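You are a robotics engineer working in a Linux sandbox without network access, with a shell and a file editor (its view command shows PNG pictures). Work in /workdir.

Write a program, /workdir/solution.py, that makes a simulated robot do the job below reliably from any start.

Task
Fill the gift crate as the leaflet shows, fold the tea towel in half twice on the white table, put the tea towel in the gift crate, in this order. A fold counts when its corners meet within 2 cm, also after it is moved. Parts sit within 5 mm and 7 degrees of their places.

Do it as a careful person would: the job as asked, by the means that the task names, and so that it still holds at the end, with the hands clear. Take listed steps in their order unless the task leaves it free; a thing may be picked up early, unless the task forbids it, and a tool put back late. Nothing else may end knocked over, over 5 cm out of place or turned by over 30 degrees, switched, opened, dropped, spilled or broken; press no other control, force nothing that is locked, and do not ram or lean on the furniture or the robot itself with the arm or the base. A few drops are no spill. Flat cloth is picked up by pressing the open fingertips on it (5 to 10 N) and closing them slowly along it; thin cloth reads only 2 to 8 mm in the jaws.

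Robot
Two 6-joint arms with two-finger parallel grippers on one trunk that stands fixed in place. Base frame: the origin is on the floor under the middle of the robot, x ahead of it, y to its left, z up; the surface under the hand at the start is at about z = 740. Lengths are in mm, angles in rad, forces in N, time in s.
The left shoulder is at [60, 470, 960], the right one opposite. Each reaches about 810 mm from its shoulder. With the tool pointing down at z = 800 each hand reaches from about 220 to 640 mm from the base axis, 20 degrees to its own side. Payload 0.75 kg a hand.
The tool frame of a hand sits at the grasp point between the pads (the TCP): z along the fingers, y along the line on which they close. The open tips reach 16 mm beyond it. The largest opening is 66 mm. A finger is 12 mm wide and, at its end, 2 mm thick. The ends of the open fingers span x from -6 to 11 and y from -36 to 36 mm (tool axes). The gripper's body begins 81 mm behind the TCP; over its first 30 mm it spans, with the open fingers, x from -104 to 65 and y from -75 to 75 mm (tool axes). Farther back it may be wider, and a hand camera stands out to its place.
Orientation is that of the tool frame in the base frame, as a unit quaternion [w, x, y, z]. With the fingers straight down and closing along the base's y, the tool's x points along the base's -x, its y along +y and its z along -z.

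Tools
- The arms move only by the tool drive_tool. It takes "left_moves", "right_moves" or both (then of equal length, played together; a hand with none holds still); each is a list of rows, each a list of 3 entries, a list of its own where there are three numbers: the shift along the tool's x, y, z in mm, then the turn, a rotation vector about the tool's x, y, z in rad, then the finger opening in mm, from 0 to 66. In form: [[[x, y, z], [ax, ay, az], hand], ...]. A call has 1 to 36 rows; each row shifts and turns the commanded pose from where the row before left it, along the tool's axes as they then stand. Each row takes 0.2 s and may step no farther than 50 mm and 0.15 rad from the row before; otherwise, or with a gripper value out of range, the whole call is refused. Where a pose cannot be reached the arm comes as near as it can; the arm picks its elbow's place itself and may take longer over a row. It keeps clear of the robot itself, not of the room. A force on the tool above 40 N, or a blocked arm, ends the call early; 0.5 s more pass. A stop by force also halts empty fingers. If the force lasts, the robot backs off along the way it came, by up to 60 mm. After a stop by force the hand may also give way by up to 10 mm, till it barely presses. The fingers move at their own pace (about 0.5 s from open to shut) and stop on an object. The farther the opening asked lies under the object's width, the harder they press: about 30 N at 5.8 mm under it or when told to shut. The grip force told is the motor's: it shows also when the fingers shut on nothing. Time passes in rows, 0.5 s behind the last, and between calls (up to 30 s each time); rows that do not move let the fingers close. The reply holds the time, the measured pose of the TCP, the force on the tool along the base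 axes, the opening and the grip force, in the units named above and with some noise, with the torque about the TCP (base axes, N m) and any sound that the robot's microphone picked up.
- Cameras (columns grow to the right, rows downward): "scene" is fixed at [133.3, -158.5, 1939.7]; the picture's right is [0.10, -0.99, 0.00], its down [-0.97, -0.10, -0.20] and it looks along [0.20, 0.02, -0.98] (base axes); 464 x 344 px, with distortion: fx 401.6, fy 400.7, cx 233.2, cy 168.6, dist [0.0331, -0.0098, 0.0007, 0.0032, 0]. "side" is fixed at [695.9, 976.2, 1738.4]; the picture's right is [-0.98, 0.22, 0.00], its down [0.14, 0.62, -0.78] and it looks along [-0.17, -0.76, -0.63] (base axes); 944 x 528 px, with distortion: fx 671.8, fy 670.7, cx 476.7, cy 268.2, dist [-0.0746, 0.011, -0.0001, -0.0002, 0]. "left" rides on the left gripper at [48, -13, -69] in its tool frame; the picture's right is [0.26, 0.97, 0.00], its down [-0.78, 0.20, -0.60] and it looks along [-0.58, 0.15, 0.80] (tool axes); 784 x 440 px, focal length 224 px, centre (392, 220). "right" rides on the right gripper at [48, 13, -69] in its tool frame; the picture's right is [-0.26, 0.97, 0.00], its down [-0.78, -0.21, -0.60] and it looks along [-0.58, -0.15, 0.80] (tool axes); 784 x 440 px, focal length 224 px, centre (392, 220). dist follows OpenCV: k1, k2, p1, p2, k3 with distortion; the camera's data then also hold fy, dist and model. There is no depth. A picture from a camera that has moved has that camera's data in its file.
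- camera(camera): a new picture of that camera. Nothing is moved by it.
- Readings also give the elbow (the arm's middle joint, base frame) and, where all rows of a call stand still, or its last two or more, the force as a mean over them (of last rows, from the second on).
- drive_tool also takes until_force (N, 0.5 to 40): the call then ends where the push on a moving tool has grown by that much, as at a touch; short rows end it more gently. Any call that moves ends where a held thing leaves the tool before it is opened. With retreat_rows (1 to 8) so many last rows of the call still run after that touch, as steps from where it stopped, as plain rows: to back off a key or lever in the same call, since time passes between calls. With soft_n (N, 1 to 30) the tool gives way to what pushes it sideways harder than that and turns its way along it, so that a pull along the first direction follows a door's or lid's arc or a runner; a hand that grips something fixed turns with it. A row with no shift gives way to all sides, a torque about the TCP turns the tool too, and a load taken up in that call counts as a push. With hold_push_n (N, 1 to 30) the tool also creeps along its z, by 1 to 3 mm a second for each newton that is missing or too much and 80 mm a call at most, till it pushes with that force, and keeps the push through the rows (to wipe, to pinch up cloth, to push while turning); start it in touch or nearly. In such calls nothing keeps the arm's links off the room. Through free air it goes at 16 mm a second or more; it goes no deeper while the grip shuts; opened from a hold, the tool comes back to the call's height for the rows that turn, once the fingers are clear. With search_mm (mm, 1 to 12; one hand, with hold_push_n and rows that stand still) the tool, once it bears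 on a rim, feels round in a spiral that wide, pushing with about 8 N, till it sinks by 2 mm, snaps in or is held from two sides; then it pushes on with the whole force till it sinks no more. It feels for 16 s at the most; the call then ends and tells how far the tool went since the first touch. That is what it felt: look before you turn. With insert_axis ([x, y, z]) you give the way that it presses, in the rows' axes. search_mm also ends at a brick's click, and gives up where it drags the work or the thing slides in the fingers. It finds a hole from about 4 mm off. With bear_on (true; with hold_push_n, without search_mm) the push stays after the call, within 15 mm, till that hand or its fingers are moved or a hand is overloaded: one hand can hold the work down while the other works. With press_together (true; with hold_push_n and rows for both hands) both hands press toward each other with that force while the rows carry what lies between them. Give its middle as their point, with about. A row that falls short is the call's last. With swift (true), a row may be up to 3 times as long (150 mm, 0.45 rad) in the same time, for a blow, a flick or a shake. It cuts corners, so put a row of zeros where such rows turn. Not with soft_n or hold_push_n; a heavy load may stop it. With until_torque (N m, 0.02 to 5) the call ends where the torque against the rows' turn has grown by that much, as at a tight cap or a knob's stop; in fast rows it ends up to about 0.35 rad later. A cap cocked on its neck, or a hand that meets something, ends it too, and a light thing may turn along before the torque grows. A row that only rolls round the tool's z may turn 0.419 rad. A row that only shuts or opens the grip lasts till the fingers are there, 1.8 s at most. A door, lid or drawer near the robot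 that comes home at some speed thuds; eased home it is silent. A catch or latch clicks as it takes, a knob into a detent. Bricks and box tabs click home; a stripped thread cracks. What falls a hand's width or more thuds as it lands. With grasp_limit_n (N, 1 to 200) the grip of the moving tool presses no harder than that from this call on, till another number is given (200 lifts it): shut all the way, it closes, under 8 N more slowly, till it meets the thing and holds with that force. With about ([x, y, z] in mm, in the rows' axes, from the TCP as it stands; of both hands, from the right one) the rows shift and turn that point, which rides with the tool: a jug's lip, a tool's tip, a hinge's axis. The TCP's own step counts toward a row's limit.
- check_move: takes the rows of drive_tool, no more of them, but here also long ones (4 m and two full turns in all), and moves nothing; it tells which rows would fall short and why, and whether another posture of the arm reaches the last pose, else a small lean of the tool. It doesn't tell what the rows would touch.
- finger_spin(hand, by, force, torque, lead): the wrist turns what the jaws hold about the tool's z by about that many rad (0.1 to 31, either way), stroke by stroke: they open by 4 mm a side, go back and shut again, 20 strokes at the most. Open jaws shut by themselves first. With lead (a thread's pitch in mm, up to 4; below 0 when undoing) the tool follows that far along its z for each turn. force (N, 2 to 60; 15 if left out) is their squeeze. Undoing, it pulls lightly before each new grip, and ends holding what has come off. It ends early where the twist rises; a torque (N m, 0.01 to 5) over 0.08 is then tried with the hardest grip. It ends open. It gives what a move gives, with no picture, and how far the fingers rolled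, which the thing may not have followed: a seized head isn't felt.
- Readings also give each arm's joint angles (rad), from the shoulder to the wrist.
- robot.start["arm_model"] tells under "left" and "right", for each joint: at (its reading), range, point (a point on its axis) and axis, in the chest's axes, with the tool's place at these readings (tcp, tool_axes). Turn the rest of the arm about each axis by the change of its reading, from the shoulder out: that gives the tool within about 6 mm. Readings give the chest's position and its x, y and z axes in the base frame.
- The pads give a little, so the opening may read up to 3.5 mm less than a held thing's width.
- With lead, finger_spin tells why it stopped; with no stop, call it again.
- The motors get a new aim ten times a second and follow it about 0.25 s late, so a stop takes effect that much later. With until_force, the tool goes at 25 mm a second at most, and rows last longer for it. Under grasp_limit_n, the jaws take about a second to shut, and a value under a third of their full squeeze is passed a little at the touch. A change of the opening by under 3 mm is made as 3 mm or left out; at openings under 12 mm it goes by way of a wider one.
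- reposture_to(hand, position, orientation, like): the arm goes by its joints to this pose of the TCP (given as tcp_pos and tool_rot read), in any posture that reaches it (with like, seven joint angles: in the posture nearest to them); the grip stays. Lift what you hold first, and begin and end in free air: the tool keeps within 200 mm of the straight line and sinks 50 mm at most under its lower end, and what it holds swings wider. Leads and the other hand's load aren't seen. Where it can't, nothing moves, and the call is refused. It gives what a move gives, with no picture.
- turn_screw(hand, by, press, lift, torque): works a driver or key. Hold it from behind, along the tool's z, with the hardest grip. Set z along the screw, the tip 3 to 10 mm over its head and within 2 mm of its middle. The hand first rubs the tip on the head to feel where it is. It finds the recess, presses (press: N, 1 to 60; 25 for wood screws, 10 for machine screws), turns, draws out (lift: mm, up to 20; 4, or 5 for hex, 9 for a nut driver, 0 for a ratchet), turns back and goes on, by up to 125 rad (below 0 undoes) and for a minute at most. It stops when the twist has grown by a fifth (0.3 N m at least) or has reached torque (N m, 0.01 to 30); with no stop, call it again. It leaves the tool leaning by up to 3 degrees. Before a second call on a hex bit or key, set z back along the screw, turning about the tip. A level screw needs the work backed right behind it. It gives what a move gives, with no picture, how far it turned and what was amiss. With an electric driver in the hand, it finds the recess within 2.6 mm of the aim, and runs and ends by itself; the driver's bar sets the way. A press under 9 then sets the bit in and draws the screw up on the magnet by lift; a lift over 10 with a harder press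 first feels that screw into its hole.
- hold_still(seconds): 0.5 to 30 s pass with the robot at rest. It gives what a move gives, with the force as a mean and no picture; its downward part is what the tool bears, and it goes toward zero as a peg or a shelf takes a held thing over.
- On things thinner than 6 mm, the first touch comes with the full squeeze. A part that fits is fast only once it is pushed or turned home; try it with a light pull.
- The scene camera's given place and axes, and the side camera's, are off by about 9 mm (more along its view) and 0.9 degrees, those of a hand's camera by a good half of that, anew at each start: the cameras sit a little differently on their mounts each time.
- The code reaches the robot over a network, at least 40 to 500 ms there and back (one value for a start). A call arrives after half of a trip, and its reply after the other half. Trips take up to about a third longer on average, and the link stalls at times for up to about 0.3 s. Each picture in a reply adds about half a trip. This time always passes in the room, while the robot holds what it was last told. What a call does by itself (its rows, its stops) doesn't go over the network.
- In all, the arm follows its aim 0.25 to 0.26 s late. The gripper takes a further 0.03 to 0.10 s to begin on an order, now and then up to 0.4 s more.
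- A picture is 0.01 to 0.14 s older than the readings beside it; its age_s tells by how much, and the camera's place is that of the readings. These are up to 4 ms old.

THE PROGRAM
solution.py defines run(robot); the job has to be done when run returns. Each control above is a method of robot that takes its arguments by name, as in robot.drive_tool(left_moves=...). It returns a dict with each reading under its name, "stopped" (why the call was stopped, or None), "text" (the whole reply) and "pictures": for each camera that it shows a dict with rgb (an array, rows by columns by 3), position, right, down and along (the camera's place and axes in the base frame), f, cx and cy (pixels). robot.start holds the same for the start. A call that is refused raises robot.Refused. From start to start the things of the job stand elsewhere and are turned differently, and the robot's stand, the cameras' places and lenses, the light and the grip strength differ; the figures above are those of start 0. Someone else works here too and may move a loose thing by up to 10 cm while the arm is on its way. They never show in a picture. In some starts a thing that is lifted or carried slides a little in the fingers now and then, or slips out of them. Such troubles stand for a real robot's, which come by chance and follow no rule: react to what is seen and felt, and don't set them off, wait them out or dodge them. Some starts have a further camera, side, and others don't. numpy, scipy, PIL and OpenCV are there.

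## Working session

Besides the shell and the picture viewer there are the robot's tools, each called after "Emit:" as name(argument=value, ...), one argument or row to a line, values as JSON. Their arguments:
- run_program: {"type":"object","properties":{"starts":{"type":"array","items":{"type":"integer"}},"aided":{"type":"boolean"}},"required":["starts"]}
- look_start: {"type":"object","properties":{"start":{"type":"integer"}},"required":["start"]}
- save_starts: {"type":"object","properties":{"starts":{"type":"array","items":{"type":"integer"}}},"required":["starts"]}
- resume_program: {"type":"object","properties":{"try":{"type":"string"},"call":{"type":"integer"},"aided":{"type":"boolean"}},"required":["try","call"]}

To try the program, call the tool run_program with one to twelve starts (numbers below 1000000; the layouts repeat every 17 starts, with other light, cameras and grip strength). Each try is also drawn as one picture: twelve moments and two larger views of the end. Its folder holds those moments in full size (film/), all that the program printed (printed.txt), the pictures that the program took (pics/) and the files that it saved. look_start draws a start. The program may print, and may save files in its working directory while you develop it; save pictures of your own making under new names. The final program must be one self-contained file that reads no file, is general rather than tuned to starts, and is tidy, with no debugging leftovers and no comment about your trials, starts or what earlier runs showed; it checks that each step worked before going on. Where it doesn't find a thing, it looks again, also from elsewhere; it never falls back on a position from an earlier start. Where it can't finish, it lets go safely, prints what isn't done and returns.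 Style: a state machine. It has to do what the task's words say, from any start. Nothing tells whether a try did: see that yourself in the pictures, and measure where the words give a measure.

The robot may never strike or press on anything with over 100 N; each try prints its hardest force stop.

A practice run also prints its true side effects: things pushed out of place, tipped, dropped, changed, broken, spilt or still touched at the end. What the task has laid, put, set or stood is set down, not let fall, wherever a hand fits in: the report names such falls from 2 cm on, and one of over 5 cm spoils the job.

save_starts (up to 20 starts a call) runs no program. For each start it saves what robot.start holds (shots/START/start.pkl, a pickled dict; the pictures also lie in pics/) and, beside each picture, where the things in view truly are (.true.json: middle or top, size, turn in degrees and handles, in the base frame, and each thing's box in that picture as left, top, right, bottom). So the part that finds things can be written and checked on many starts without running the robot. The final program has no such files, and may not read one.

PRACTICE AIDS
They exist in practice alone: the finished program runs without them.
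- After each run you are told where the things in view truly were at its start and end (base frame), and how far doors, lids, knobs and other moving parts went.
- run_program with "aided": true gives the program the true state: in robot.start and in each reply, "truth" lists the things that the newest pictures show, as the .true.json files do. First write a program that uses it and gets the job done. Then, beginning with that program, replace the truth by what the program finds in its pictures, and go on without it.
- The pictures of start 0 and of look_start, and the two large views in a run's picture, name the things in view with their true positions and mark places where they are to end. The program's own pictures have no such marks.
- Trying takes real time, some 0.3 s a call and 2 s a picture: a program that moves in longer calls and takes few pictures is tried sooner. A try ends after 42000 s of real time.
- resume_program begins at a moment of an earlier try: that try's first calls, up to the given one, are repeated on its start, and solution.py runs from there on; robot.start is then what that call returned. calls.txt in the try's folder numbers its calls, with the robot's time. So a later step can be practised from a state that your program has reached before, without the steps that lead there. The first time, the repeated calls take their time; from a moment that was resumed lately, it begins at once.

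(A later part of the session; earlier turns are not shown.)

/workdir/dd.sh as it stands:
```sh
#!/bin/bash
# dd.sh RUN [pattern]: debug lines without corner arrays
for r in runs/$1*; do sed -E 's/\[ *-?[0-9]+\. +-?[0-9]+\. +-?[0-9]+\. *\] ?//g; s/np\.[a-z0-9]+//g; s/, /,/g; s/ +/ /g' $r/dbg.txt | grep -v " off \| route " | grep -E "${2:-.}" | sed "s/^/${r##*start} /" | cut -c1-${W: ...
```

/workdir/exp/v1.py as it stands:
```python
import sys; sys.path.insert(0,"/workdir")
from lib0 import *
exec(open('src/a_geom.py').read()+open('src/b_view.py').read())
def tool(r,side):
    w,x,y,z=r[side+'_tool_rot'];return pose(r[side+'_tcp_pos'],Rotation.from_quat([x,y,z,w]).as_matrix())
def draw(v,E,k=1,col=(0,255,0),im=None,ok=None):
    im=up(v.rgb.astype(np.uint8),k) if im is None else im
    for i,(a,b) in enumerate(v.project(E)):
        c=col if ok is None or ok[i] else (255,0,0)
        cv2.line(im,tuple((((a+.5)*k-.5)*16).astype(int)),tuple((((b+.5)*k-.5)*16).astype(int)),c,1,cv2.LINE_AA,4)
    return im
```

```bash
cd /workdir; for s in 377 378 379 380 382 383 385 386 387 389 390; do W=150 ./dd.sh 061_start$s ' (FLAT|LIFTED|DROPPED|CLAMPED|RAISED|HOVER|SET|LEFT OFF) |TUNE' | sed -E 's/ [0-9]+s\]/]/; s/ L2 .*//' ; done | awk '/TUNE/{skip=($0 ~ /40,/)} !skip' | cut -c1-130 | head -130
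```

```text
377 [327] TUNE {'peel': 0,'set': 17}
377 [521] FLAT [66.0,65.6] (294,-4,1) (298,-10,7) (6,-5,14) (-1,-3,1) left (4,-5,6) right (7,-2,13)
377 [535] LIFTED 0.0 [66.0,2.7] (287,0,1) (292,-5,8) (74,-9,88) (48,-19,66) left (5,-5,7) right (26,10,22)
377 [539] DROPPED [66.0,17.7] (287,0,1) (291,-5,8) (13,6,30) (20,7,1) left (4,-5,7) right (-7,-1,29)
377 [541] CLAMPED [2.0,17.7] (287,0,1) (291,-5,7) (4,2,30) (-1,4,22) left (4,-5,6) right (5,-2,8)
377 [555] RAISED [2.0,4.1] (203,3,1) (206,-2,7) (-26,-1,136) (-36,-4,134) left (4,-5,6) right (10,4,2)
377 [560] HOVER [2.0,4.1] (-5,2,1) (-2,-3,8) (-29,-8,51) (-18,-15,55)
377 [566] SET [-1.45 0.06 0. ] [2.0,4.1] (-1,-7,1) (2,-12,8) (-13,-6,34) (-2,-16,39)
377 [571] LEFT OFF [13.9,0.0] (-1,-5,1) (3,-9,5) (-8,4,11) (-1,0,19)
377 [625] TUNE {'peel': 20,'set': 17}
378 [443] TUNE {'peel': 20,'set': 17}
378 [552] FLAT [66.0,66.0] (299,-9,2) (302,-6,5) (10,-1,3) (2,-4,1) left (3,3,3) right (8,3,2)
378 [563] LIFTED 0.0 [66.0,4.2] (295,-6,2) (298,-4,5) (48,-21,84) (49,-23,77) left (3,2,3) right (-1,2,7)
378 [567] DROPPED [66.0,18.3] (295,-6,2) (298,-4,5) (21,11,12) (26,9,5) left (3,2,3) right (-5,2,7)
378 [569] CLAMPED [2.1,18.3] (295,-6,2) (298,-4,5) (10,7,31) (6,4,27) left (3,2,3) right (4,3,4)
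378 [583] RAISED [2.1,5.1] (222,12,2) (224,14,5) (-11,4,133) (-17,-2,133) left (2,2,3) right (6,6,0)
378 [588] HOVER [2.1,5.1] (0,3,2) (2,5,5) (-27,2,45) (-19,-9,50)
378 [599] SET [-0.79 0.41 0. ] [2.1,5.1] (-1,-4,2) (1,-2,4) (-11,0,35) (0,-9,39)
378 [604] LEFT OFF [14.1,0.0] (0,-2,2) (2,0,4) (-4,16,2) (1,8,7)
379 [650] TUNE {'peel': 0,'set': 17}
379 [837] FLAT [65.9,66.1] (299,-6,4) (299,-7,9) (8,-1,11) (4,-1,2) left (0,-1,5) right (4,0,9)
379 [850] LIFTED 0.0 [65.9,3.1] (293,0,4) (293,-1,9) (70,-26,88) (68,-15,71) left (0,-1,5) right (2,-11,17)
379 [854] DROPPED [65.9,18.2] (294,0,4) (293,-1,9) (20,15,12) (21,15,8) left (-1,-1,5) right (-1,0,4)
379 [856] CLAMPED [2.3,18.2] (294,0,4) (293,-1,9) (8,8,33) (5,7,26) left (-1,-1,5) right (3,1,7)
379 [870] RAISED [2.3,4.9] (221,18,4) (220,17,8) (-9,6,136) (-17,1,134) left (-1,-1,4) right (8,5,2)
379 [875] HOVER [2.3,4.9] (2,8,4) (2,7,8) (-30,1,49) (-20,-10,55)
379 [886] SET [-0.58 -0.54 0. ] [2.5,4.9] (3,-1,3) (3,-1,8) (-16,2,36) (-5,-7,36)
379 [891] LEFT OFF [14.2,0.0] (5,0,2) (5,0,6) (-6,20,2) (0,14,11)
380 [302] TUNE {'peel': 0,'set': 17}
380 [519] FLAT [66.0,66.0] (301,-6,1) (301,1,3) (12,-1,2) (5,-8,1) left (0,7,2) right (7,7,1)
380 [533] LIFTED 0.0 [66.0,3.1] (291,-1,1) (292,6,3) (57,-16,72) (71,-16,65) left (1,7,2) right (-14,0,7)
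380 [537] DROPPED [66.0,18.1] (291,-1,1) (292,6,3) (26,2,9) (23,-12,1) left (1,7,2) right (3,14,8)
380 [539] CLAMPED [2.2,18.1] (291,-1,1) (292,6,3) (6,0,25) (5,-10,7) left (1,7,2) right (1,10,18)
380 [554] RAISED [2.2,2.5] (208,11,1) (208,18,3) (-24,-5,132) (-27,-20,111) left (0,7,2) right (3,15,21)
380 [559] HOVER [2.2,2.5] (-1,2,1) (-1,8,3) (-23,-6,39) (-26,-32,44)
380 [570] SET [-1.4 0.7 0. ] [2.2,2.5] (1,-10,1) (2,-3,3) (-6,-9,31) (-4,-32,35)
380 [575] LEFT OFF [14.2,0.0] (1,-8,1) (3,-1,3) (-5,6,8) (0,-13,21)
380 [620] TUNE {'peel': 20,'set': 17}
382 [624] TUNE {'peel': 0,'set': 17}
382 [952] FLAT [65.8,65.4] (300,5,1) (299,2,5) (8,1,5) (3,-1,2) left (-2,-3,4) right (5,1,3)
382 [965] LIFTED 0.0 [65.8,3.5] (294,8,1) (292,6,4) (60,-18,79) (61,-22,67) left (-2,-2,3) right (-1,4,12)
382 [969] DROPPED [65.8,18.6] (294,8,1) (292,6,4) (14,-13,35) (20,-4,14) left (-2,-2,3) right (-6,-9,21)
382 [971] CLAMPED [2.2,18.6] (294,8,1) (292,6,4) (11,-4,29) (7,2,21) left (-2,-2,3) right (3,-6,8)
382 [987] RAISED [2.2,6.1] (215,16,1) (213,13,4) (-13,-6,133) (-24,-7,132) left (-2,-3,3) right (11,1,1)
382 [992] HOVER [2.2,6.1] (14,-1,1) (12,-4,4) (-28,-7,43) (-15,-13,49)
382 [1003] SET [-0.3 0.86 0. ] [2.2,6.1] (2,-1,1) (0,-4,5) (-13,-4,28) (1,-10,33)
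382 [1008] LEFT OFF [14.2,0.0] (1,0,1) (0,-1,3) (-14,6,4) (-3,3,7)
383 [495] TUNE {'peel': 0,'set': 17}
383 [768] TUNE {'peel': 20,'set': 17}
383 [1101] FLAT [65.9,65.7] (297,0,4) (292,-1,5) (11,-2,14) (3,0,6) left (-5,0,1) right (8,-2,8)
383 [1115] LIFTED 0.0 [65.9,2.9] (288,3,3) (284,2,4) (83,-49,109) (57,-18,100) left (-4,-1,1) right (26,-31,9)
383 [1119] DROPPED [65.9,17.9] (288,3,3) (285,2,4) (75,-20,12) (20,9,6) left (-3,-1,1) right (55,-29,6)
383 [1121] CLAMPED [1.7,17.9] (288,3,3) (285,2,4) (75,-21,7) (11,5,30) left (-3,-1,1) right (64,-26,-23)
383 [1131] FLAT [13.9,65.5] (288,15,3) (285,14,4) (59,-11,24) (0,0,5) left (-3,-1,1) right (58,-16,19)
383 [1144] LIFTED 0.0 [65.9,4.4] (290,15,3) (286,14,4) (52,-24,94) (41,-17,79) left (-4,0,1) right (11,-8,15)
383 [1148] DROPPED [65.9,18.4] (290,15,3) (287,14,4) (84,-29,6) (22,11,7) left (-3,0,1) right (58,-45,-1)
383 [1150] CLAMPED [1.7,18.4] (290,15,3) (287,14,4) (77,-24,10) (12,5,30) left (-3,0,1) right (63,-34,-20)
383 [1160] FLAT [13.9,65.9] (288,11,3) (285,10,4) (7,-9,22) (-1,0,6) left (-3,0,1) right (7,-10,16)
383 [1174] LIFTED 0.0 [65.9,3.0] (281,12,3) (277,12,4) (52,-32,102) (45,-25,86) left (-4,0,1) right (6,-7,16)
383 [1178] DROPPED [65.9,18.1] (281,12,3) (277,12,4) (10,-7,38) (4,-1,1) left (-4,0,1) right (5,-7,37)
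383 [1180] CLAMPED [2.3,18.1] (281,12,3) (277,12,4) (6,-14,35) (10,2,9) left (-4,0,1) right (-6,-15,26)
383 [1195] RAISED [2.3,3.8] (210,24,4) (206,23,5) (-9,-9,137) (-25,-7,114) left (-4,0,1) right (16,-4,23)
383 [1200] HOVER [2.3,3.8] (3,2,3) (1,2,4) (-22,-4,31) (-23,-22,51)
383 [1206] SET [2.3,3.8] (2,2,3) (2,3,5) (-7,-4,21) (-6,-22,42)
383 [1211] LEFT OFF [14.2,0.0] (3,3,1) (2,3,3) (-6,5,4) (4,-3,18)
385 [1385] TUNE {'peel': 0,'set': 17}
385 [1528] FLAT [65.8,65.8] (298,0,1) (300,-2,2) (9,0,6) (1,-2,2) left (2,-2,1) right (8,2,4)
385 [1541] LIFTED 0.0 [65.8,4.2] (290,5,1) (292,3,2) (58,-15,76) (63,-7,58) left (2,-2,1) right (-6,-7,18)
385 [1545] DROPPED [65.8,18.2] (290,5,1) (292,3,2) (19,8,23) (44,2,20) left (2,-2,1) right (-25,7,3)
385 [1547] CLAMPED [2.2,18.2] (290,5,1) (292,3,2) (14,6,33) (10,5,26) left (2,-2,1) right (4,1,7)
385 [1557] FLAT [14.3,65.8] (289,3,1) (292,2,2) (6,-3,6) (4,-6,1) left (2,-2,1) right (2,3,5)
385 [1571] LIFTED 0.0 [66.1,4.2] (288,4,1) (290,3,2) (56,-12,80) (65,-11,63) left (2,-1,1) right (-9,-1,17)
385 [1575] DROPPED [66.1,18.2] (288,4,1) (290,3,2) (17,-4,28) (21,6,1) left (2,-1,1) right (-5,-10,27)
385 [1577] CLAMPED [2.5,18.2] (288,4,1) (290,3,2) (26,-2,31) (13,5,13) left (2,-1,1) right (12,-8,18)
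385 [1591] RAISED [2.5,5.0] (204,13,1) (206,12,2) (-10,0,126) (-33,-5,124) left (2,-1,1) right (23,4,2)
385 [1596] HOVER [2.5,5.0] (-3,10,1) (-1,8,2) (-36,-8,45) (-16,-21,56)
385 [1602] SET [-0.32 0.8 0. ] [2.8,5.0] (0,-1,1) (2,-3,2) (-22,-6,32) (-2,-20,41)
385 [1607] LEFT OFF [13.7,0.0] (0,0,3) (2,-2,3) (-22,5,6) (-7,-1,25)
386 [744] TUNE {'peel': 0,'set': 17}
386 [855] FLAT [66.0,66.0] (296,-4,1) (300,0,2) (12,3,2) (1,-4,1) left (4,4,1) right (11,6,1)
386 [868] LIFTED 0.0 [66.0,3.8] (287,1,1) (291,6,3) (57,-9,75) (64,-7,64) left (4,5,2) right (-7,-2,11)
386 [872] DROPPED [66.0,17.9] (287,1,1) (291,6,3) (18,11,13) (29,6,1) left (4,5,2) right (-11,5,12)
386 [874] CLAMPED [2.3,17.9] (287,1,1) (291,6,3) (6,2,32) (1,-3,23) left (4,5,2) right (5,5,9)
386 [888] RAISED [2.3,4.8] (212,14,1) (216,18,3) (-17,1,136) (-24,-8,133) left (4,4,2) right (8,9,3)
386 [893] HOVER [2.2,4.8] (-1,3,1) (4,7,3) (-27,-5,46) (-18,-17,51)
386 [904] SET [-2.09 3.11 0. ] [2.2,4.8] (-4,0,1) (0,4,3) (-12,-5,32) (-3,-18,38)
386 [909] LEFT OFF [14.2,0.0] (-5,3,1) (-1,8,3) (-6,7,7) (3,-2,16)
386 [952] TUNE {'peel': 20,'set': 17}
387 [429] TUNE {'peel': 20,'set': 17}
387 [539] FLAT [66.0,66.0] (293,-7,1) (289,4,1) (0,-2,2) (-2,-11,1) left (-4,11,0) right (2,9,1)
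387 [553] LIFTED 0.0 [66.0,2.9] (285,-4,1) (283,7,1) (40,-29,94) (51,-21,84) left (-1,11,0) right (-11,-8,10)
387 [557] DROPPED [66.0,17.9] (285,-4,1) (283,7,1) (13,10,1) (13,5,1) left (-1,11,0) right (0,5,0)
387 [559] CLAMPED [2.1,17.9] (285,-4,1) (283,7,1) (-4,11,28) (-6,1,22) left (-1,11,0) right (2,9,6)
387 [573] RAISED [2.0,5.7] (199,-4,1) (196,7,1) (-32,-2,141) (-34,-12,137) left (-2,11,0) right (3,10,4)
387 [578] HOVER [2.0,5.7] (-3,1,1) (-6,11,1) (-19,-14,51) (-20,-25,57)
387 [584] SET [0.01 1.51 0. ] [1.9,5.7] (2,-12,1) (1,-1,1) (-3,-13,41) (-1,-25,47)
387 [589] LEFT OFF [13.9,0.0] (2,-12,1) (0,-1,1) (8,17,2) (12,5,9)
389 [1024] TUNE {'peel': 0,'set': 17}
389 [1133] FLAT [65.8,65.8] (304,-12,1) (306,-6,1) (10,3,3) (6,-4,1) left (2,6,0) right (4,7,2)
389 [1146] LIFTED 0.0 [65.8,3.1] (297,-7,1) (301,-1,1) (65,-13,84) (77,-17,73) left (4,6,0) right (-12,4,11)
389 [1150] DROPPED [65.8,18.1] (297,-7,1) (301,-1,1) (109,-35,22) (68,-22,52) left (4,6,0) right (42,-12,-30)
389 [1152] CLAMPED [2.5,18.1] (297,-7,1) (301,-1,1) (36,11,44) (27,5,35) left (4,6,0) right (9,6,9)
389 [1162] FLAT [14.5,65.8] (284,3,1) (287,9,1) (0,-8,13) (-2,-18,6) left (4,6,0) right (3,9,7)
389 [1175] LIFTED 0.0 [66.0,5.4] (276,8,1) (279,14,1) (70,-13,69) (80,-19,63) left (4,6,0) right (-9,7,6)
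389 [1179] DROPPED [66.0,18.4] (276,8,1) (279,14,1) (14,-5,4) (25,-14,1) left (4,6,0) right (-9,10,3)
389 [1181] CLAMPED [2.3,18.4] (276,8,1) (279,14,1) (-3,-6,10) (13,-13,1) left (4,6,0) right (-15,9,9)
389 [1195] RAISED [2.3,5.0] (192,26,1) (194,32,1) (-37,-17,139) (-32,-20,102) left (3,6,0) right (-5,4,37)
389 [1200] HOVER [2.2,5.0] (1,-2,1) (4,4,1) (-2,-15,45) (-32,-38,46)
389 [1206] SET [-0.27 0.89 0. ] [2.2,5.0] (2,-6,1) (7,0,1) (10,-14,27) (-22,-39,28)
389 [1211] LEFT OFF [14.2,0.0] (-2,-1,1) (2,5,1) (12,-3,7) (2,-18,24)
389 [1265] TUNE {'peel': 20,'set': 17}
389 [1434] FLAT [65.6,65.8] (289,6,1) (294,1,2) (-1,-3,6) (-6,-5,1) left (4,-6,1) right (5,1,5)
389 [1447] LIFTED 0.0 [65.6,3.8] (290,6,1) (295,1,2) (51,-29,87) (50,-36,72) left (4,-6,1) right (1,7,15)
389 [1451] DROPPED [65.6,17.8] (290,6,1) (295,1,2) (18,-14,7) (15,-21,2) left (4,-6,1) right (3,7,5)
389 [1453] CLAMPED [2.4,17.8] (290,6,1) (295,1,2) (10,-8,28) (16,-14,6) left (4,-6,1) right (-6,6,22)
389 [1467] RAISED [2.4,4.2] (210,15,1) (214,10,3) (-19,-11,134) (-24,-29,131) left (4,-6,2) right (6,18,3)
389 [1472] HOVER [2.4,4.2] (6,-1,1) (10,-7,2) (-22,-14,42) (-12,-32,37)
389 [1478] SET [3.03 1.32 0. ] [2.4,4.2] (6,-1,1) (10,-7,3) (-8,-11,27) (2,-27,18)
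389 [1483] LEFT OFF [14.4,0.0] (3,2,1) (8,-3,3) (-4,4,7) (7,-13,11)
390 [399] TUNE {'peel': 20,'set': 17}
390 [587] FLAT [65.9,65.9] (294,-5,3) (296,-24,8) (11,4,9) (-4,-7,2) left (2,-19,5) right (15,11,7)
390 [601] LIFTED 0.0 [65.9,2.5] (293,-4,4) (295,-22,8) (109,-13,102) (48,-23,73) left (2,-18,4) right (61,10,29)
390 [605] DROPPED [65.9,17.5] (294,-4,4) (295,-22,8) (30,8,48) (17,8,2) left (1,-18,4) right (13,1,46)
390 [607] CLAMPED [2.3,17.5] (294,-4,4) (295,-22,8) (26,18,36) (7,4,27) left (1,-18,4) right (19,15,9)
390 [617] FLAT [14.3,65.6] (280,-3,4) (282,-21,8) (3,-3,3) (-11,-19,1) left (1,-18,4) right (16,15,2)
390 [630] LIFTED 0.0 [66.0,2.5] (281,-4,4) (283,-21,8) (61,-12,58) (50,-28,63) left (1,-17,4) right (12,15,-5)
390 [634] DROPPED [66.0,18.5] (281,-4,4) (283,-21,8) (28,-2,5) (9,-18,6) left (1,-17,4) right (21,14,-1)
390 [636] CLAMPED [2.2,18.5] (281,-4,4) (283,-21,8) (8,-4,21) (-2,-23,12) left (1,-17,4) right (11,18,9)
390 [646] FLAT [14.2,66.0] (279,1,4) (282,-16,8) (3,-3,1) (-4,-20,2) left (1,-17,4) right (9,16,-1)
390 [660] LIFTED 0.0 [65.9,3.4] (284,0,4) (283,-17,9) (66,-18,81) (55,-47,65) left (-3,-17,5) right (14,28,16)
```

```bash
cd /workdir; cat tmp/por.py; cat tmp/crop.py | head -40; cat exp/v2.py; cat tmp/pick.py
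```

```text
"por.py KIND(F1|F2|crate) height half zoom ncols RUN... : rectified portraits round the true corners"
exec(open('exp/v2.py').read())
kind,h,half,k,nc=sys.argv[1],sys.argv[2],int(sys.argv[3]),float(sys.argv[4]),int(sys.argv[5]);ims=[]
for d in sorted(sum([glob.glob('runs/%s*'%a) for a in sys.argv[6:]],[])):
    run=d.split('/')[1]
    ms=list(re.finditer(r'\[(\d+) \d+s\]   portrait %s (\w+) %s '%(kind,h),open(d+'/dbg.txt').read()))
    if not ms: continue
    V=calviews(run,only=[int(m[1]) for m in ms])
    for m in ms:
        v=V[int(m[1])];C=np.array(v.truth['tea towel']['own_corners'])+(3,-2,0)
        if kind=='F1': C=C[np.argsort(np.linalg.norm(C-v.eye,axis=1))[:2]]
        C=C[np.argsort(C[:,2])];c=at_height(C.mean(0),np.median(C[:,2]))
        a,b=np.meshgrid(np.arange(half,-half,-1/k),np.arange(half,-half,-1/k))
        px=v.project(c+b[...,None]*EX+a[...,None]*EY).astype(np.float32)
        im=np.maximum(cv2.remap(v.rgb,px,None,cv2.INTER_CUBIC),0);im=np.clip(im*min(2.5,225/np.percentile(im,95)),0,255).astype(np.uint8)
        for i,p in enumerate(v.on_level(v.project(C),c[2])-c): cv2.circle(im,(int((half-p[1])*k),int((half-p[0])*k)),2,[(0,0,255),(0,255,255),(0,200,0),(255,255,0)][i],-1)
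        cv2.putText(im,run.split('start')[1]+':'+m[1],(3,13),0,.45,(0,0,0),1);ims.append(im)
save('tmp/a.png',grid(ims,nc))
"crop.py ncols half zoom RUN n n RUN n ... : crops round the mean of the towel's own corners (or the fingertips with t prefix), turned upright"
exec(open('exp/v2.py').read())
nc,half,k=int(sys.argv[1]),int(sys.argv[2]),float(sys.argv[3]);ims=[];todo=[]
for a in sys.argv[4:]:
    if 'start' in a: todo.append((a,[]))
    else: todo[-1][1].append(a)
for run,ns in todo:
    V=calviews(run,only=[int(n.split(':')[0]) for n in ns])
    for a in ns:
        n=int(a.split(':')[0]);v=V[n];C=np.array(v.truth['tea towel']['own_corners'])+(3,-2,0)
        c=C[[int(i) for i in a.split(':')[1]]].mean(0) if ':' in a else C.mean(0)
        u=v.project(c[None])[0].astype(int);im=rd(glob.glob('runs/%s/im/%03d_*.png'%(run,n))[0])
        im=np.pad(im,((300,300),(300,300),(0,0)))[u[1]+300-half:u[1]+300+half,u[0]+300-half:u[0]+300+half]
        im=cv2.resize(np.clip(im*min(2,215/np.percentile(im,92)),0,255).astype(np.uint8),None,fx=k,fy=k,interpolation=cv2.INTER_CUBIC)
        for i,p in enumerate((v.project(C)-u+half+.5)*k): cv2.circle(im,tuple(p.astype(int)),2,[(255,255,0),(0,0,255),(0,255,255),(0,255,0)][i],-1)
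        im=im[::-1,::-1].copy();cv2.putText(im,run.split('start')[1]+':'+str(n),(3,15),0,.5,(255,255,0),1);ims.append(im)
save('tmp/a.png',grid(ims,nc))
import sys, os; sys.path.insert(0,"/workdir")
from lib0 import *
for _f in sorted(glob.glob('src/*.py')): exec(compile(open(_f).read(),_f,'exec'))
exec('def tool'+open('exp/v1.py').read().split('def tool')[1])
def g6(g): return np.r_[g[:3], g[3:] / DEG].round(1)
def calviews(d,final=True,only=None):
    "dict n -> calibrated View (with .cam .tool .truth .read)"
    C=pickle.load(open(f'runs/{d}/views.pkl','rb'));out={};th={}
    for n,name,kw,r,t in runlog(d):
        if 'left_tcp_pos' in r:last=r
        for t in r.get('truth') or []: th[t['name']+('_top' if 'top' in t else '')]=t
        if n in C and (only is None or n in only):
            (c,p),=r['pictures'].items();p=dict(p,rgb=rd(f'runs/{d}/'+p['rgb']));v=View(p,C[n][0 if final else 1]);v.picture=p
            v.hidden=np.unpackbits(C[n][2])[:v.hidden.size].reshape(v.hidden.shape)*255;v.cam=c;v.arm=None if c=='scene' else c;v.tool=C[n][3];v.truth=dict(th);v.rd=last;v.n=n;out[n]=v
    return out
def tpose(t,z=740): return pose(at_height(t['centre'],z),rot(t['yaw']*DEG*UP))
def bright(im): return np.clip(im*min(2.5,200/np.percentile(im,90)),0,255).astype(np.uint8)
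def rect(v,o,u,w,ur,wr,k,g=10,gamma=1):
    a,b=np.meshgrid(np.arange(ur[0],ur[1],1/k),np.arange(wr[1],wr[0],-1/k))
    px=v.project(o+a[...,None]*u+b[...,None]*w).astype(np.float32)
    im=bright(255*(np.maximum(cv2.remap(v.rgb,px,None,cv2.INTER_CUBIC),0)/255)**gamma)
    for x in range(int(np.ceil(ur[0]/g))*g,ur[1],g): im[::6,int((x-ur[0])*k)]=(0,255,0) if x else (0,0,255); cv2.putText(im,str(x),(int((x-ur[0])*k),10),0,.33,(255,0,255))
    for y in range(int(np.ceil(wr[0]/g+.01))*g,wr[1],g): im[int((wr[1]-y)*k),::6]=(0,255,0); cv2.putText(im,str(y),(0,int((wr[1]-y)*k)),0,.33,(255,0,255))
    return im
"pick.py RUNPREFIX ncols scale n n n ... -> tmp/a.png"
import cv2,numpy as np,glob,sys
run=glob.glob('runs/%s*'%sys.argv[1])[0];nc=int(sys.argv[2]);k=float(sys.argv[3]);a=[]
for n in sys.argv[4:]:
    if '_' in n: run=glob.glob('runs/%s*'%n)[0];continue
    lo,hi=(list(map(int,n.split('-')))*2)[:2] if '-' not in n else map(int,n.split('-'))
    for i in range(lo,hi+1):
        for fn in glob.glob(run+'/im/%03d_*.png'%i):
            x=cv2.imread(fn);s=min(784*k/x.shape[1],440*k/x.shape[0]);x=cv2.resize(x,None,fx=s,fy=s,interpolation=cv2.INTER_AREA)
            t=np.zeros((int(440*k)+1,int(784*k)+1,3),np.uint8);t[:x.shape[0],:x.shape[1]]=x
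            cv2.putText(t,run.split('start')[-1]+':'+fn.split('/')[-1][:-4],(3,14),0,.5,(0,255,255),1);a.append(t)
while len(a)%nc:a.append(a[0]*0)
cv2.imwrite('tmp/a.png',np.vstack([np.hstack(a[i:i+nc]) for i in range(0,len(a),nc)]))
```

```bash
cd /workdir; W=60 ./dd.sh 061 'LEFT OFF|CHECK2' | awk '{print $1,$2,$4}' | tr '\n' ';'; python tmp/crop.py 5 55 2.8 061_start377 571 579 621 061_start380 575 583 616 061_start383 1211 061_start385 1607 061_start386 909 061_start389 1211 061_start378 604 612 061_start379 891 899 061_start382 1008
```

```text
377 [571 LEFT;377 [579 CHECK2;377 [590 CHECK2;377 [621 CHECK2;378 [604 LEFT;378 [612 CHECK2;378 [642 CHECK2;378 [904 LEFT;378 [912 CHECK2;378 [945 CHECK2;379 [596 LEFT;379 [604 CHECK2;379 [615 CHECK2;379 [646 CHECK2;379 [891 LEFT;379 [899 CHECK2;379 [910 CHECK2;379 [941 CHECK2;380 [575 LEFT;380 [583 CHECK2;380 [616 CHECK2;382 [580 LEFT;382 [588 CHECK2;382 [620 CHECK2;382 [1008 LEFT;382 [1016 CHECK2;382 [1046 CHECK2;383 [1211 LEFT;383 [1219 CHECK2;383 [1250 CHECK2;385 [1342 LEFT;385 [1350 CHECK2;385 [1381 CHECK2;385 [1607 LEFT;385 [1615 CHECK2;385 [1646 CHECK2;386 [909 LEFT;386 [917 CHECK2;386 [948 CHECK2;387 [589 LEFT;387 [597 CHECK2;387 [628 CHECK2;389 [1211 LEFT;389 [1219 CHECK2;389 [1230 CHECK2;389 [1261 CHECK2;389 [1483 LEFT;389 [1491 CHECK2;389 [1502 CHECK2;389 [1533 CHECK2;390 [696 LEFT;390 [704 CHECK2;390 [735 CHECK2;390 [1122 LEFT;390 [1130 CHECK2;390 [1161 CHECK2;
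```

View /workdir/tmp/a.png

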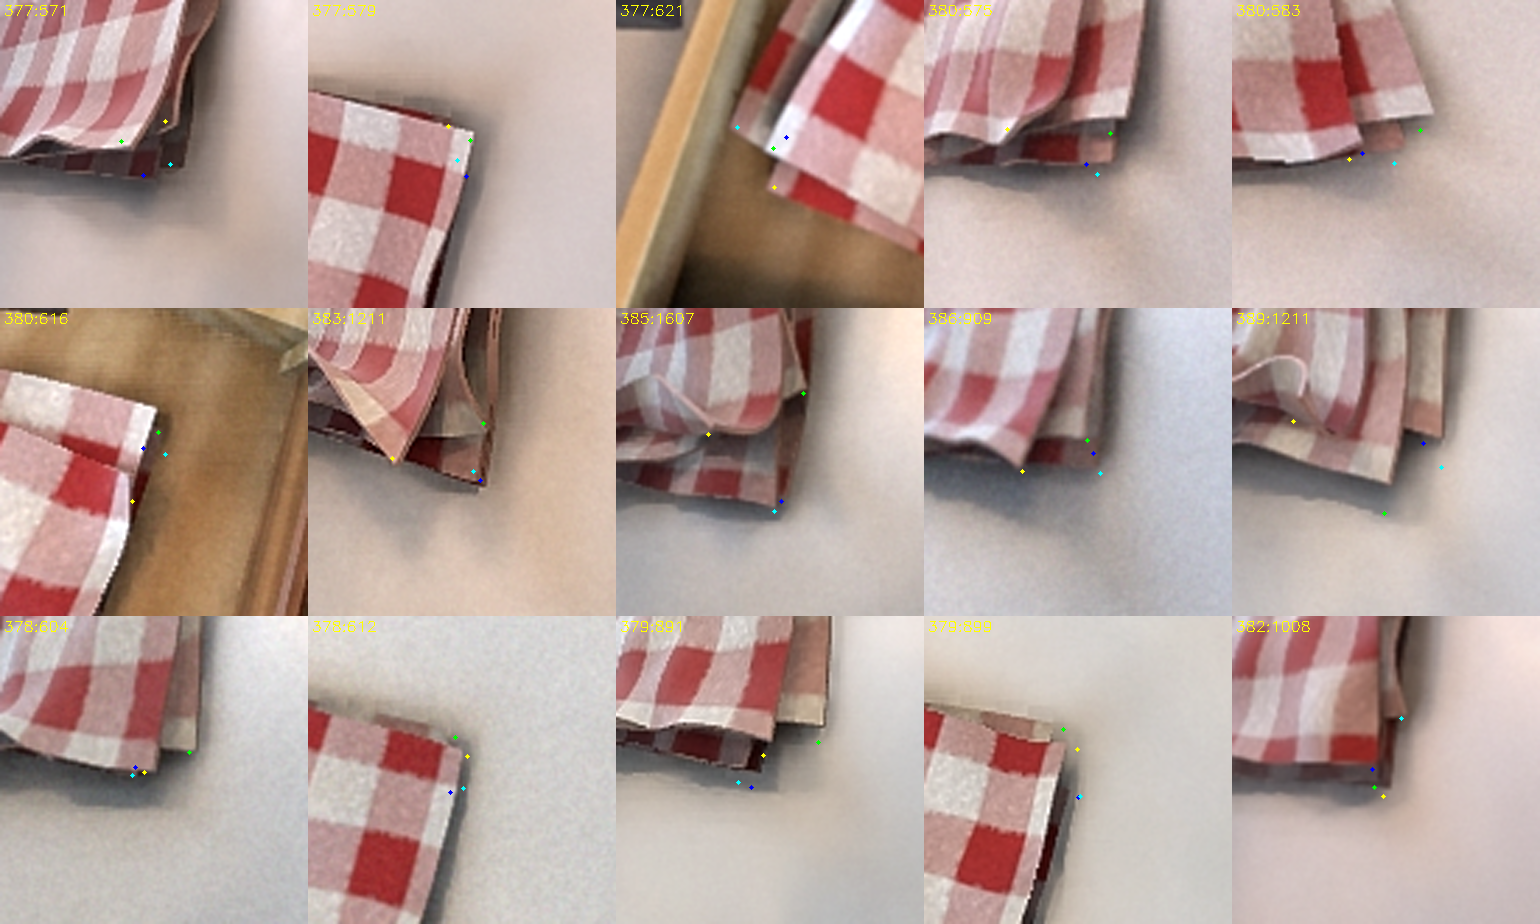

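```bash
cd /workdir; for s in 378 379 382 385 390; do W=150 ./dd.sh 061_start$s ' (FLAT|LIFTED|DROPPED|CLAMPED|RAISED|HOVER|SET|LEFT OFF) |TUNE| clamp ' | sed -E 's/ [0-9]+s\]/]/; s/ L2 .*//; s/ left .*//' ; done | awk '/TUNE/{skip=($0 !~ /40,/)} !skip' | cut -c1-130; W=150 ./dd.sh 061 ' clamp ' | sed -E 's/ [0-9]+s\]/]/'; python tmp/pick.py 061_start377 3 0.62 534-541 061_start378 562-569 061_start380 532-539
```

```text
378 [646] TUNE {'peel': 40,'set': 17}
378 [821] FLAT [65.7,66.0] (302,-8,1) (305,-9,2) (9,1,7) (3,-5,1)
378 [834] LIFTED 0.0 [65.7,2.4] (295,-7,1) (298,-8,2) (30,-43,74) (47,-66,53)
378 [838] DROPPED [65.7,17.4] (295,-7,1) (298,-8,2) (16,-31,6) (27,-53,1)
378 [840] CLAMPED [2.7,17.4] (295,-7,1) (298,-8,2) (16,-9,28) (11,-36,5)
378 [850] FLAT [13.8,66.0] (295,-1,1) (298,-2,2) (6,-5,6) (0,-16,1)
378 [864] LIFTED 0.0 [65.7,2.7] (287,-1,1) (289,-2,2) (30,-39,81) (41,-65,62)
378 [868] DROPPED [65.7,17.7] (287,-1,1) (289,-2,2) (10,-20,1) (20,-49,1)
378 [870] CLAMPED [2.7,17.7] (287,-1,1) (289,-1,2) (0,-12,23) (0,-32,1)
378 [872] clamp 236 29.0 -21.0 true ((28.0),(12.0),(6.0)) ((28.0),(-18.0),(-1.0))
378 [884] RAISED [2.7,2.7] (215,18,1) (218,17,2) (-12,-18,138) (-20,-42,127)
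378 [889] HOVER [2.7,2.7] (6,-3,1) (9,-4,1) (-15,-15,41) (-11,-46,37)
378 [899] SET [0.49 0.54 0. ] [2.7,2.7] (0,-6,1) (2,-7,1) (-1,-14,29) (3,-44,25)
378 [904] LEFT OFF [13.8,0.0] (0,-5,1) (4,-6,2) (-8,4,5) (4,-29,18)
379 [380] TUNE {'peel': 40,'set': 17}
379 [511] FLAT [66.1,66.1] (296,-13,1) (293,-5,1) (12,3,3) (3,-5,1)
379 [524] LIFTED 0.0 [66.1,5.0] (291,-13,1) (288,-5,1) (32,-38,56) (30,-54,58)
379 [528] DROPPED [66.1,18.2] (291,-13,1) (288,-5,1) (15,-20,20) (30,-53,1)
379 [530] CLAMPED [3.1,18.2] (291,-13,1) (288,-5,1) (11,-15,15) (22,-47,3)
379 [540] FLAT [14.0,66.1] (278,21,1) (273,28,1) (0,-1,1) (13,-50,2)
379 [555] LIFTED 0.0 [65.3,3.4] (280,20,1) (275,27,1) (26,-50,65) (39,-62,50)
379 [559] DROPPED [65.3,18.5] (280,20,1) (275,27,1) (4,-19,33) (41,-52,1)
379 [561] CLAMPED [9.7,18.5] (280,20,1) (275,27,1) (0,5,21) (27,-50,1)
379 [563] clamp 168 25.33 -28.0 true ((-2.0),(28.0),(-6.0)) ((24.0),(-27.0),(10.0))
379 [575] RAISED [2.9,4.7] (206,28,1) (203,35,1) (-30,-15,134) (-4,-56,91)
379 [580] HOVER [2.9,4.7] (3,1,1) (1,8,1) (-19,-23,49) (-59,-62,20)
379 [591] SET [0.43 1.24 0. ] [2.9,4.7] (3,-8,1) (2,-1,1) (-2,-25,36) (-43,-63,9)
379 [596] LEFT OFF [13.9,0.0] (7,-3,1) (6,5,3) (-5,38,1) (-15,32,23)
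382 [350] TUNE {'peel': 40,'set': 17}
382 [522] FLAT [65.8,65.9] (299,3,2) (301,-1,2) (3,0,3) (0,-1,2)
382 [539] LIFTED 0.0 [65.8,3.2] (293,3,2) (295,-1,3) (105,-50,115) (41,-56,51)
382 [543] DROPPED [65.8,18.2] (293,3,2) (295,-1,3) (41,-14,55) (8,-3,1)
382 [545] CLAMPED [2.1,18.2] (293,3,2) (295,-1,3) (64,-6,30) (2,-2,19)
382 [547] clamp 332 29.0 -25.0 true ((-38.0),(-25.0),(-3.0)) ((25.0),(-23.0),(9.0))
382 [559] RAISED [1.9,4.2] (223,5,2) (224,1,3) (30,3,95) (-20,-8,133)
382 [564] HOVER [1.9,4.2] (-2,5,2) (0,2,3) (-60,2,24) (-13,-12,51)
382 [575] SET [-3.79 4.64 0. ] [1.9,4.2] (-2,4,2) (0,1,3) (-48,3,17) (0,-10,35)
382 [580] LEFT OFF [13.9,0.0] (-5,8,2) (-3,5,3) (-51,7,4) (3,3,23)
385 [1181] TUNE {'peel': 40,'set': 17}
385 [1293] FLAT [65.8,66.1] (298,-5,1) (298,1,3) (11,2,4) (3,-3,1)
385 [1306] LIFTED 0.0 [65.8,3.6] (290,-4,1) (290,1,3) (31,-47,68) (33,-57,65)
385 [1310] DROPPED [65.8,17.6] (290,-4,1) (290,1,3) (9,-14,9) (8,-22,1)
385 [1312] CLAMPED [3.1,17.6] (290,-4,1) (290,1,3) (4,-8,26) (-3,-14,11)
385 [1314] clamp 224 30.0 -13.0 true ((28.0),(-7.0),(6.0)) ((21.0),(-22.0),(-2.0))
385 [1326] RAISED [3.1,5.0] (209,13,1) (209,18,3) (-20,-12,135) (-32,-27,132)
385 [1331] HOVER [3.1,5.0] (3,2,1) (3,7,3) (-22,-13,41) (-11,-32,41)
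385 [1337] SET [-1.04 0.53 0. ] [3.1,5.3] (1,-5,1) (1,0,3) (-8,-9,27) (6,-28,24)
385 [1342] LEFT OFF [14.0,0.0] (0,-3,1) (1,1,3) (-7,4,4) (5,-11,11)
390 [739] TUNE {'peel': 40,'set': 17}
390 [1038] FLAT [65.8,65.8] (297,-8,3) (301,-10,7) (11,0,5) (1,-8,1)
390 [1052] LIFTED 0.0 [65.8,2.8] (295,-8,4) (298,-10,6) (35,-32,82) (34,-53,63)
390 [1056] DROPPED [65.8,17.8] (294,-8,4) (298,-10,6) (13,-33,19) (16,-36,1)
390 [1058] CLAMPED [3.3,17.8] (295,-8,4) (298,-10,6) (9,-11,16) (10,-31,3)
390 [1068] FLAT [14.2,65.8] (283,17,4) (287,16,6) (-2,1,1) (1,-40,1)
390 [1082] LIFTED 0.0 [65.8,2.8] (283,16,4) (287,15,6) (31,-49,68) (38,-64,58)
390 [1086] DROPPED [65.9,17.8] (283,16,4) (287,15,6) (18,-34,6) (14,-23,1)
390 [1088] CLAMPED [3.9,17.8] (283,16,4) (287,15,6) (9,-29,7) (6,-24,2)
390 [1090] clamp 61 23.0 -9.0 true ((21.0),(6.0),(10.0)) ((19.0),(7.0),(3.0))
390 [1106] RAISED [3.7,3.1] (201,28,4) (205,26,7) (-23,-36,121) (-34,-31,117)
390 [1111] HOVER [3.7,3.1] (3,-1,4) (7,-3,6) (-28,-37,27) (-26,-40,42)
390 [1117] SET [-1.16 0.48 0. ] [3.7,3.2] (-4,-1,4) (-1,-3,7) (-13,-34,12) (-10,-37,27)
390 [1122] LEFT OFF [13.8,0.0] (-4,0,3) (0,-3,6) (-12,-6,25) (-10,-6,31)
377 [543] clamp 483 33.0 -30.18 true ((22.0),(-31.0),(2.0)) ((27.0),(-27.0),(10.0))
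378 [571] clamp 222 27.0 -34.0 true ((19.0),(-32.0),(3.0)) ((16.0),(-37.0),(2.0))
378 [872] clamp 236 29.0 -21.0 true ((28.0),(12.0),(6.0)) ((28.0),(-18.0),(-1.0))
379 [563] clamp 168 25.33 -28.0 true ((-2.0),(28.0),(-6.0)) ((24.0),(-27.0),(10.0))
379 [858] clamp 195 25.0 -30.06 true ((20.0),(-33.0),(5.0)) ((18.0),(-38.0),(-0.0))
380 [541] clamp 346 31.0 -29.55 true ((21.0),(-9.0),(12.0)) ((20.0),(-29.0),(3.0))
382 [547] clamp 332 29.0 -25.0 true ((-38.0),(-25.0),(-3.0)) ((25.0),(-23.0),(9.0))
382 [973] clamp 357 28.0 -26.0 true ((21.0),(-25.0),(9.0)) ((17.0),(-26.0),(-2.0))
383 [1123] clamp 46 19.0 -6.0 true ((16.0),(-34.0),(3.0)) ((-48.0),(0.0),(8.0))
383 [1152] clamp 38 19.0 -5.63 true ((16.0),(-34.0),(3.0)) ((-50.0),(4.0),(4.0))
383 [1182] clamp 285 28.0 -23.0 true ((19.0),(-18.0),(19.0)) ((22.0),(-22.0),(-12.0))
385 [1314] clamp 224 30.0 -13.0 true ((28.0),(-7.0),(6.0)) ((21.0),(-22.0),(-2.0))
385 [1549] clamp 43 25.0 -7.0 true ((16.0),(-33.0),(4.0)) ((11.0),(-38.0),(-1.0))
385 [1579] clamp 108 20.0 -28.0 true ((12.0),(-24.0),(18.0)) ((-1.0),(-29.0),(-1.0))
386 [876] clamp 175 25.0 -24.26 true ((25.0),(-23.0),(6.0)) ((19.0),(-32.0),(2.0))
387 [561] clamp 535 33.0 -39.0 true ((32.0),(-27.0),(8.0)) ((30.0),(-37.0),(8.0))
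389 [1154] clamp 25 14.76 -6.76 true ((-1.0),(-37.0),(0.0)) ((-9.0),(-47.0),(-3.0))
389 [1183] clamp 370 35.31 -19.0 true ((15.0),(-1.0),(16.0)) ((31.0),(-12.0),(12.0))
389 [1455] clamp 138 25.0 -11.63 true ((19.0),(-4.0),(8.0)) ((18.0),(-22.0),(-1.0))
390 [638] clamp 36 16.0 -8.65 true ((19.0),(-22.0),(5.0)) ((29.0),(-2.0),(2.0))
390 [668] clamp 243 26.58 -24.0 true ((24.0),(-23.0),(-4.0)) ((30.0),(-9.0),(8.0))
390 [1090] clamp 61 23.0 -9.0 true ((21.0),(6.0),(10.0)) ((19.0),(7.0),(3.0))
```

View /workdir/tmp/a.png

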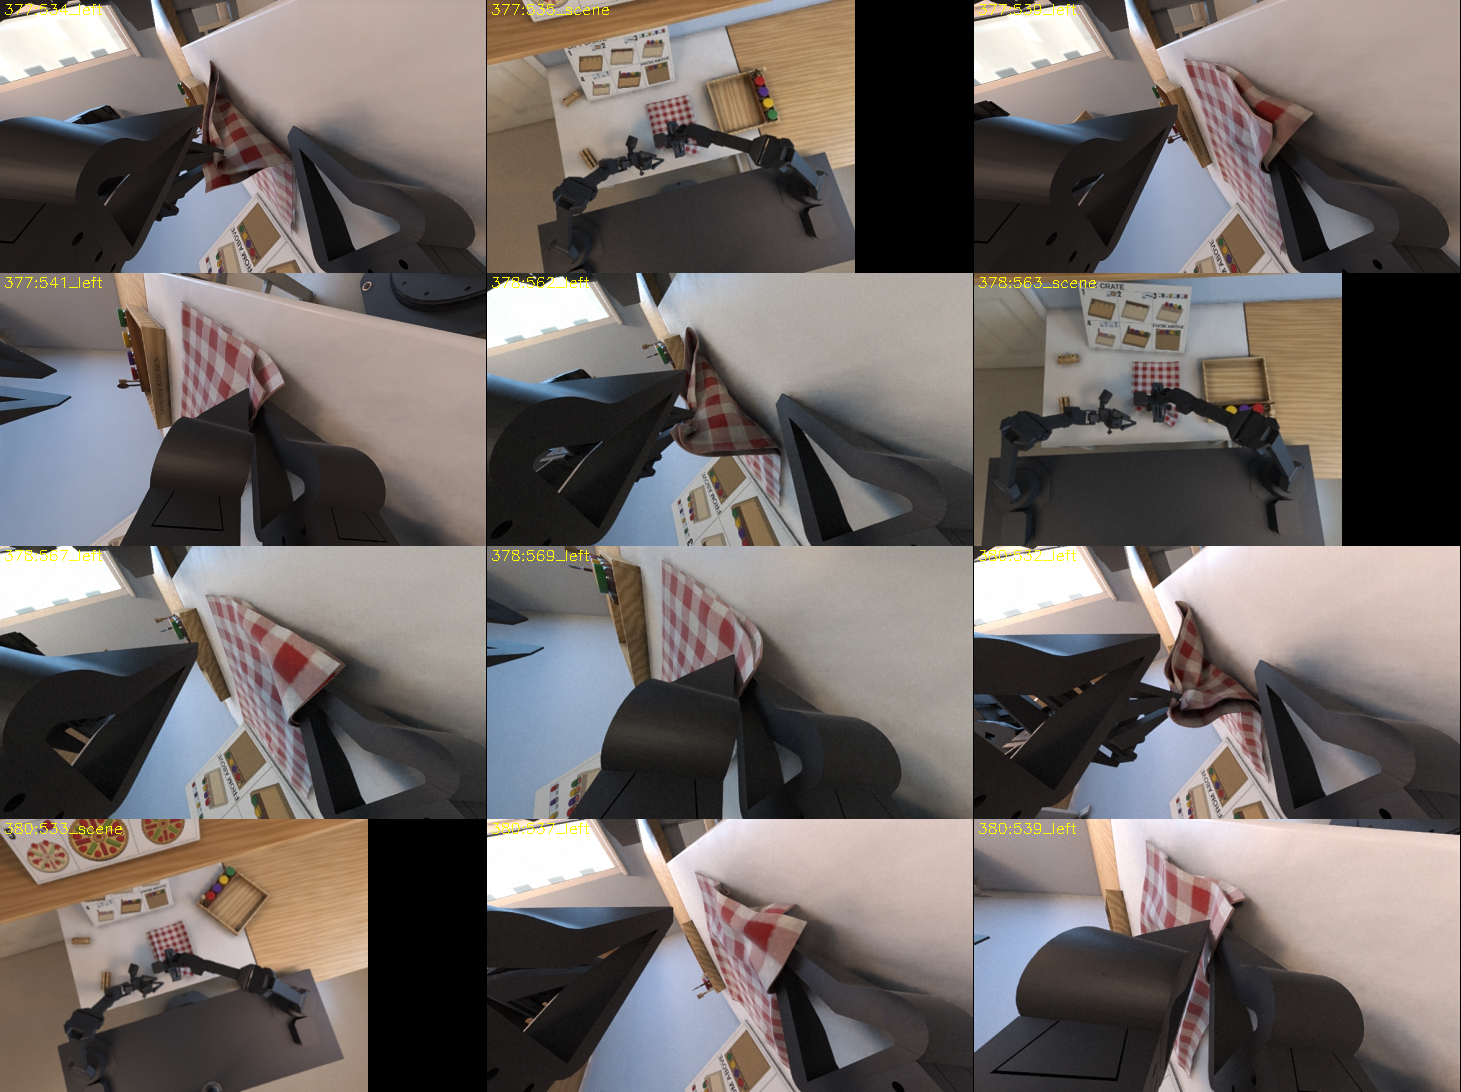

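```bash
cd /workdir
for s in 377 380 386 387; do W=210 ./dd.sh 061_start$s | awk '/TROUBLE CHECK_STOWED again/{p=1} p' | grep -v "corner " | head -24; echo; done
```

```text
377 [621 1092s] TROUBLE CHECK_STOWED again [('check_stowed',3109),('again',3331)]
377 [621 1092s] == RESCUE_TOWEL
377 [625 1102s] == LIFT_TOWEL
377 [625 1102s] CYCLE 2
377 [625 1102s] TUNE {'peel': 20,'set': 17}
377 [629 1106s] aim ('right',array([ 490.,-327., 753.]),57,14)
377 [633 1121s] pressed (6.1,4.6,array([ 1., 3.,-2.]),9) 
377 [634 1122s] STOP stopped in row 2 (right hand): the held thing left the tool; the commanded pose is now the measured one
377 [637 1126s] lifted [2.0] 
377 [638 1134s] drew [2.0] | 
377 [638 1134s] == TAKE_DIAGONAL
377 [639 1138s] drew [2.0] | 
377 [642 1145s] drew [2.0] | 
377 [650 1155s] lowest 16.05 true 
377 [651 1160s] drew [2.0] | 
377 [653 1162s] TROUBLE TAKE_DIAGONAL the hands cannot get there [('take_diagonal',2674),('catch',2531),('facing',2514)]
377 [656 1162s] GIVE UP in step TAKE_DIAGONAL the hands cannot get there
377 [659 1175s] drew [2.0] | 

380 [616 879s] TROUBLE CHECK_STOWED again [('check_stowed',3109),('again',3331)]
380 [616 879s] == RESCUE_TOWEL
380 [620 888s] == LIFT_TOWEL
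380 [620 888s] CYCLE 2
380 [620 888s] TUNE {'peel': 20,'set': 17}
380 [624 892s] aim ('right',array([ 591.,-408., 753.]),57,21)
380 [628 901s] pressed (1.9,27.8,array([-1.,-1.,-3.]),6) 
380 [631 904s] lifted [1.9] 
380 [633 914s] drew [1.9] | 
380 [633 914s] == TAKE_DIAGONAL
380 [634 917s] drew [1.9] | 
380 [642 926s] lowest 4.02 true 
380 [645 929s] caught 0.0 
380 [647 933s] drew [1.9] | 
380 [655 941s] lowest 3.34 true 
380 [658 948s] caught 1.2 
380 [659 952s] TROUBLE TAKE_DIAGONAL it has left the fingers [('take_diagonal',2680),('draw',2375),('play',2355)]
380 [662 952s] GIVE UP in step TAKE_DIAGONAL it has left the fingers
380 [665 963s] drew [1.9] | 

386 [948 1384s] TROUBLE CHECK_STOWED again [('check_stowed',3109),('again',3331)]
386 [948 1384s] == RESCUE_TOWEL
386 [952 1393s] == LIFT_TOWEL
386 [952 1393s] CYCLE 2
386 [952 1393s] TUNE {'peel': 20,'set': 17}
386 [956 1397s] aim ('right',array([ 454.,-376., 752.]),57,7)
386 [960 1406s] pressed (2.4,9.1,array([ 2., 2.,-2.]),12) 
386 [963 1410s] lifted [2.0] 
386 [964 1418s] drew [1.9] | 
386 [964 1418s] == TAKE_DIAGONAL
386 [965 1422s] drew [1.9] | 
386 [973 1431s] lowest 7.12 true 
386 [977 1436s] caught 1.6 
386 [978 1439s] drew [1.6,2.0] | 
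386 [980 1441s] stretch 380.07 [ 2.9 -4.3 -0.5] [2.7 7.3 0.8] 
386 [981 1443s] drew [1.6,2.0] | 
386 [983 1447s] == TAKE_DIAGONAL
386 [984 1450s] drew [1.4] | 
386 [992 1458s] lowest 2.59 true 
386 [996 1467s] caught 2.0 
386 [997 1470s] drew [1.4,2.0] | 
386 [1000 1473s] stretch 458.06 [-1. -1. -2. 1.] [ 2.7 -3.2 1.6] [4.3 2.3 1.7] 
386 [1000 1473s] == TAKE_EDGE
386 [1001 1475s] drew [1.4,2.0] | 

387 [628 842s] TROUBLE CHECK_STOWED again [('check_stowed',3109),('again',3331)]
387 [628 842s] == RESCUE_TOWEL
387 [632 850s] == LIFT_TOWEL
387 [632 850s] CYCLE 2
387 [632 850s] TUNE {'peel': 40,'set': 17}
387 [636 854s] aim ('right',array([ 365.,-293., 753.]),115,14)
387 [640 867s] pressed (7.2,5.4,array([ 1., 3.,-2.]),12) 
387 [643 870s] lifted [1.9] 
387 [644 878s] drew [1.9] | 
387 [644 878s] == TAKE_DIAGONAL
387 [645 882s] drew [1.9] | 
387 [648 888s] drew [1.9] | 
387 [651 893s] drew [1.8] | 
387 [654 898s] drew [1.9] | 
387 [657 902s] drew [1.8] | 
387 [660 905s] drew [1.8] | 
387 [662 906s] TROUBLE TAKE_DIAGONAL the fingers do not catch it [('take_diagonal',2679)]
387 [665 906s] GIVE UP in step TAKE_DIAGONAL the fingers do not catch it
387 [668 917s] drew [1.8] | 
```

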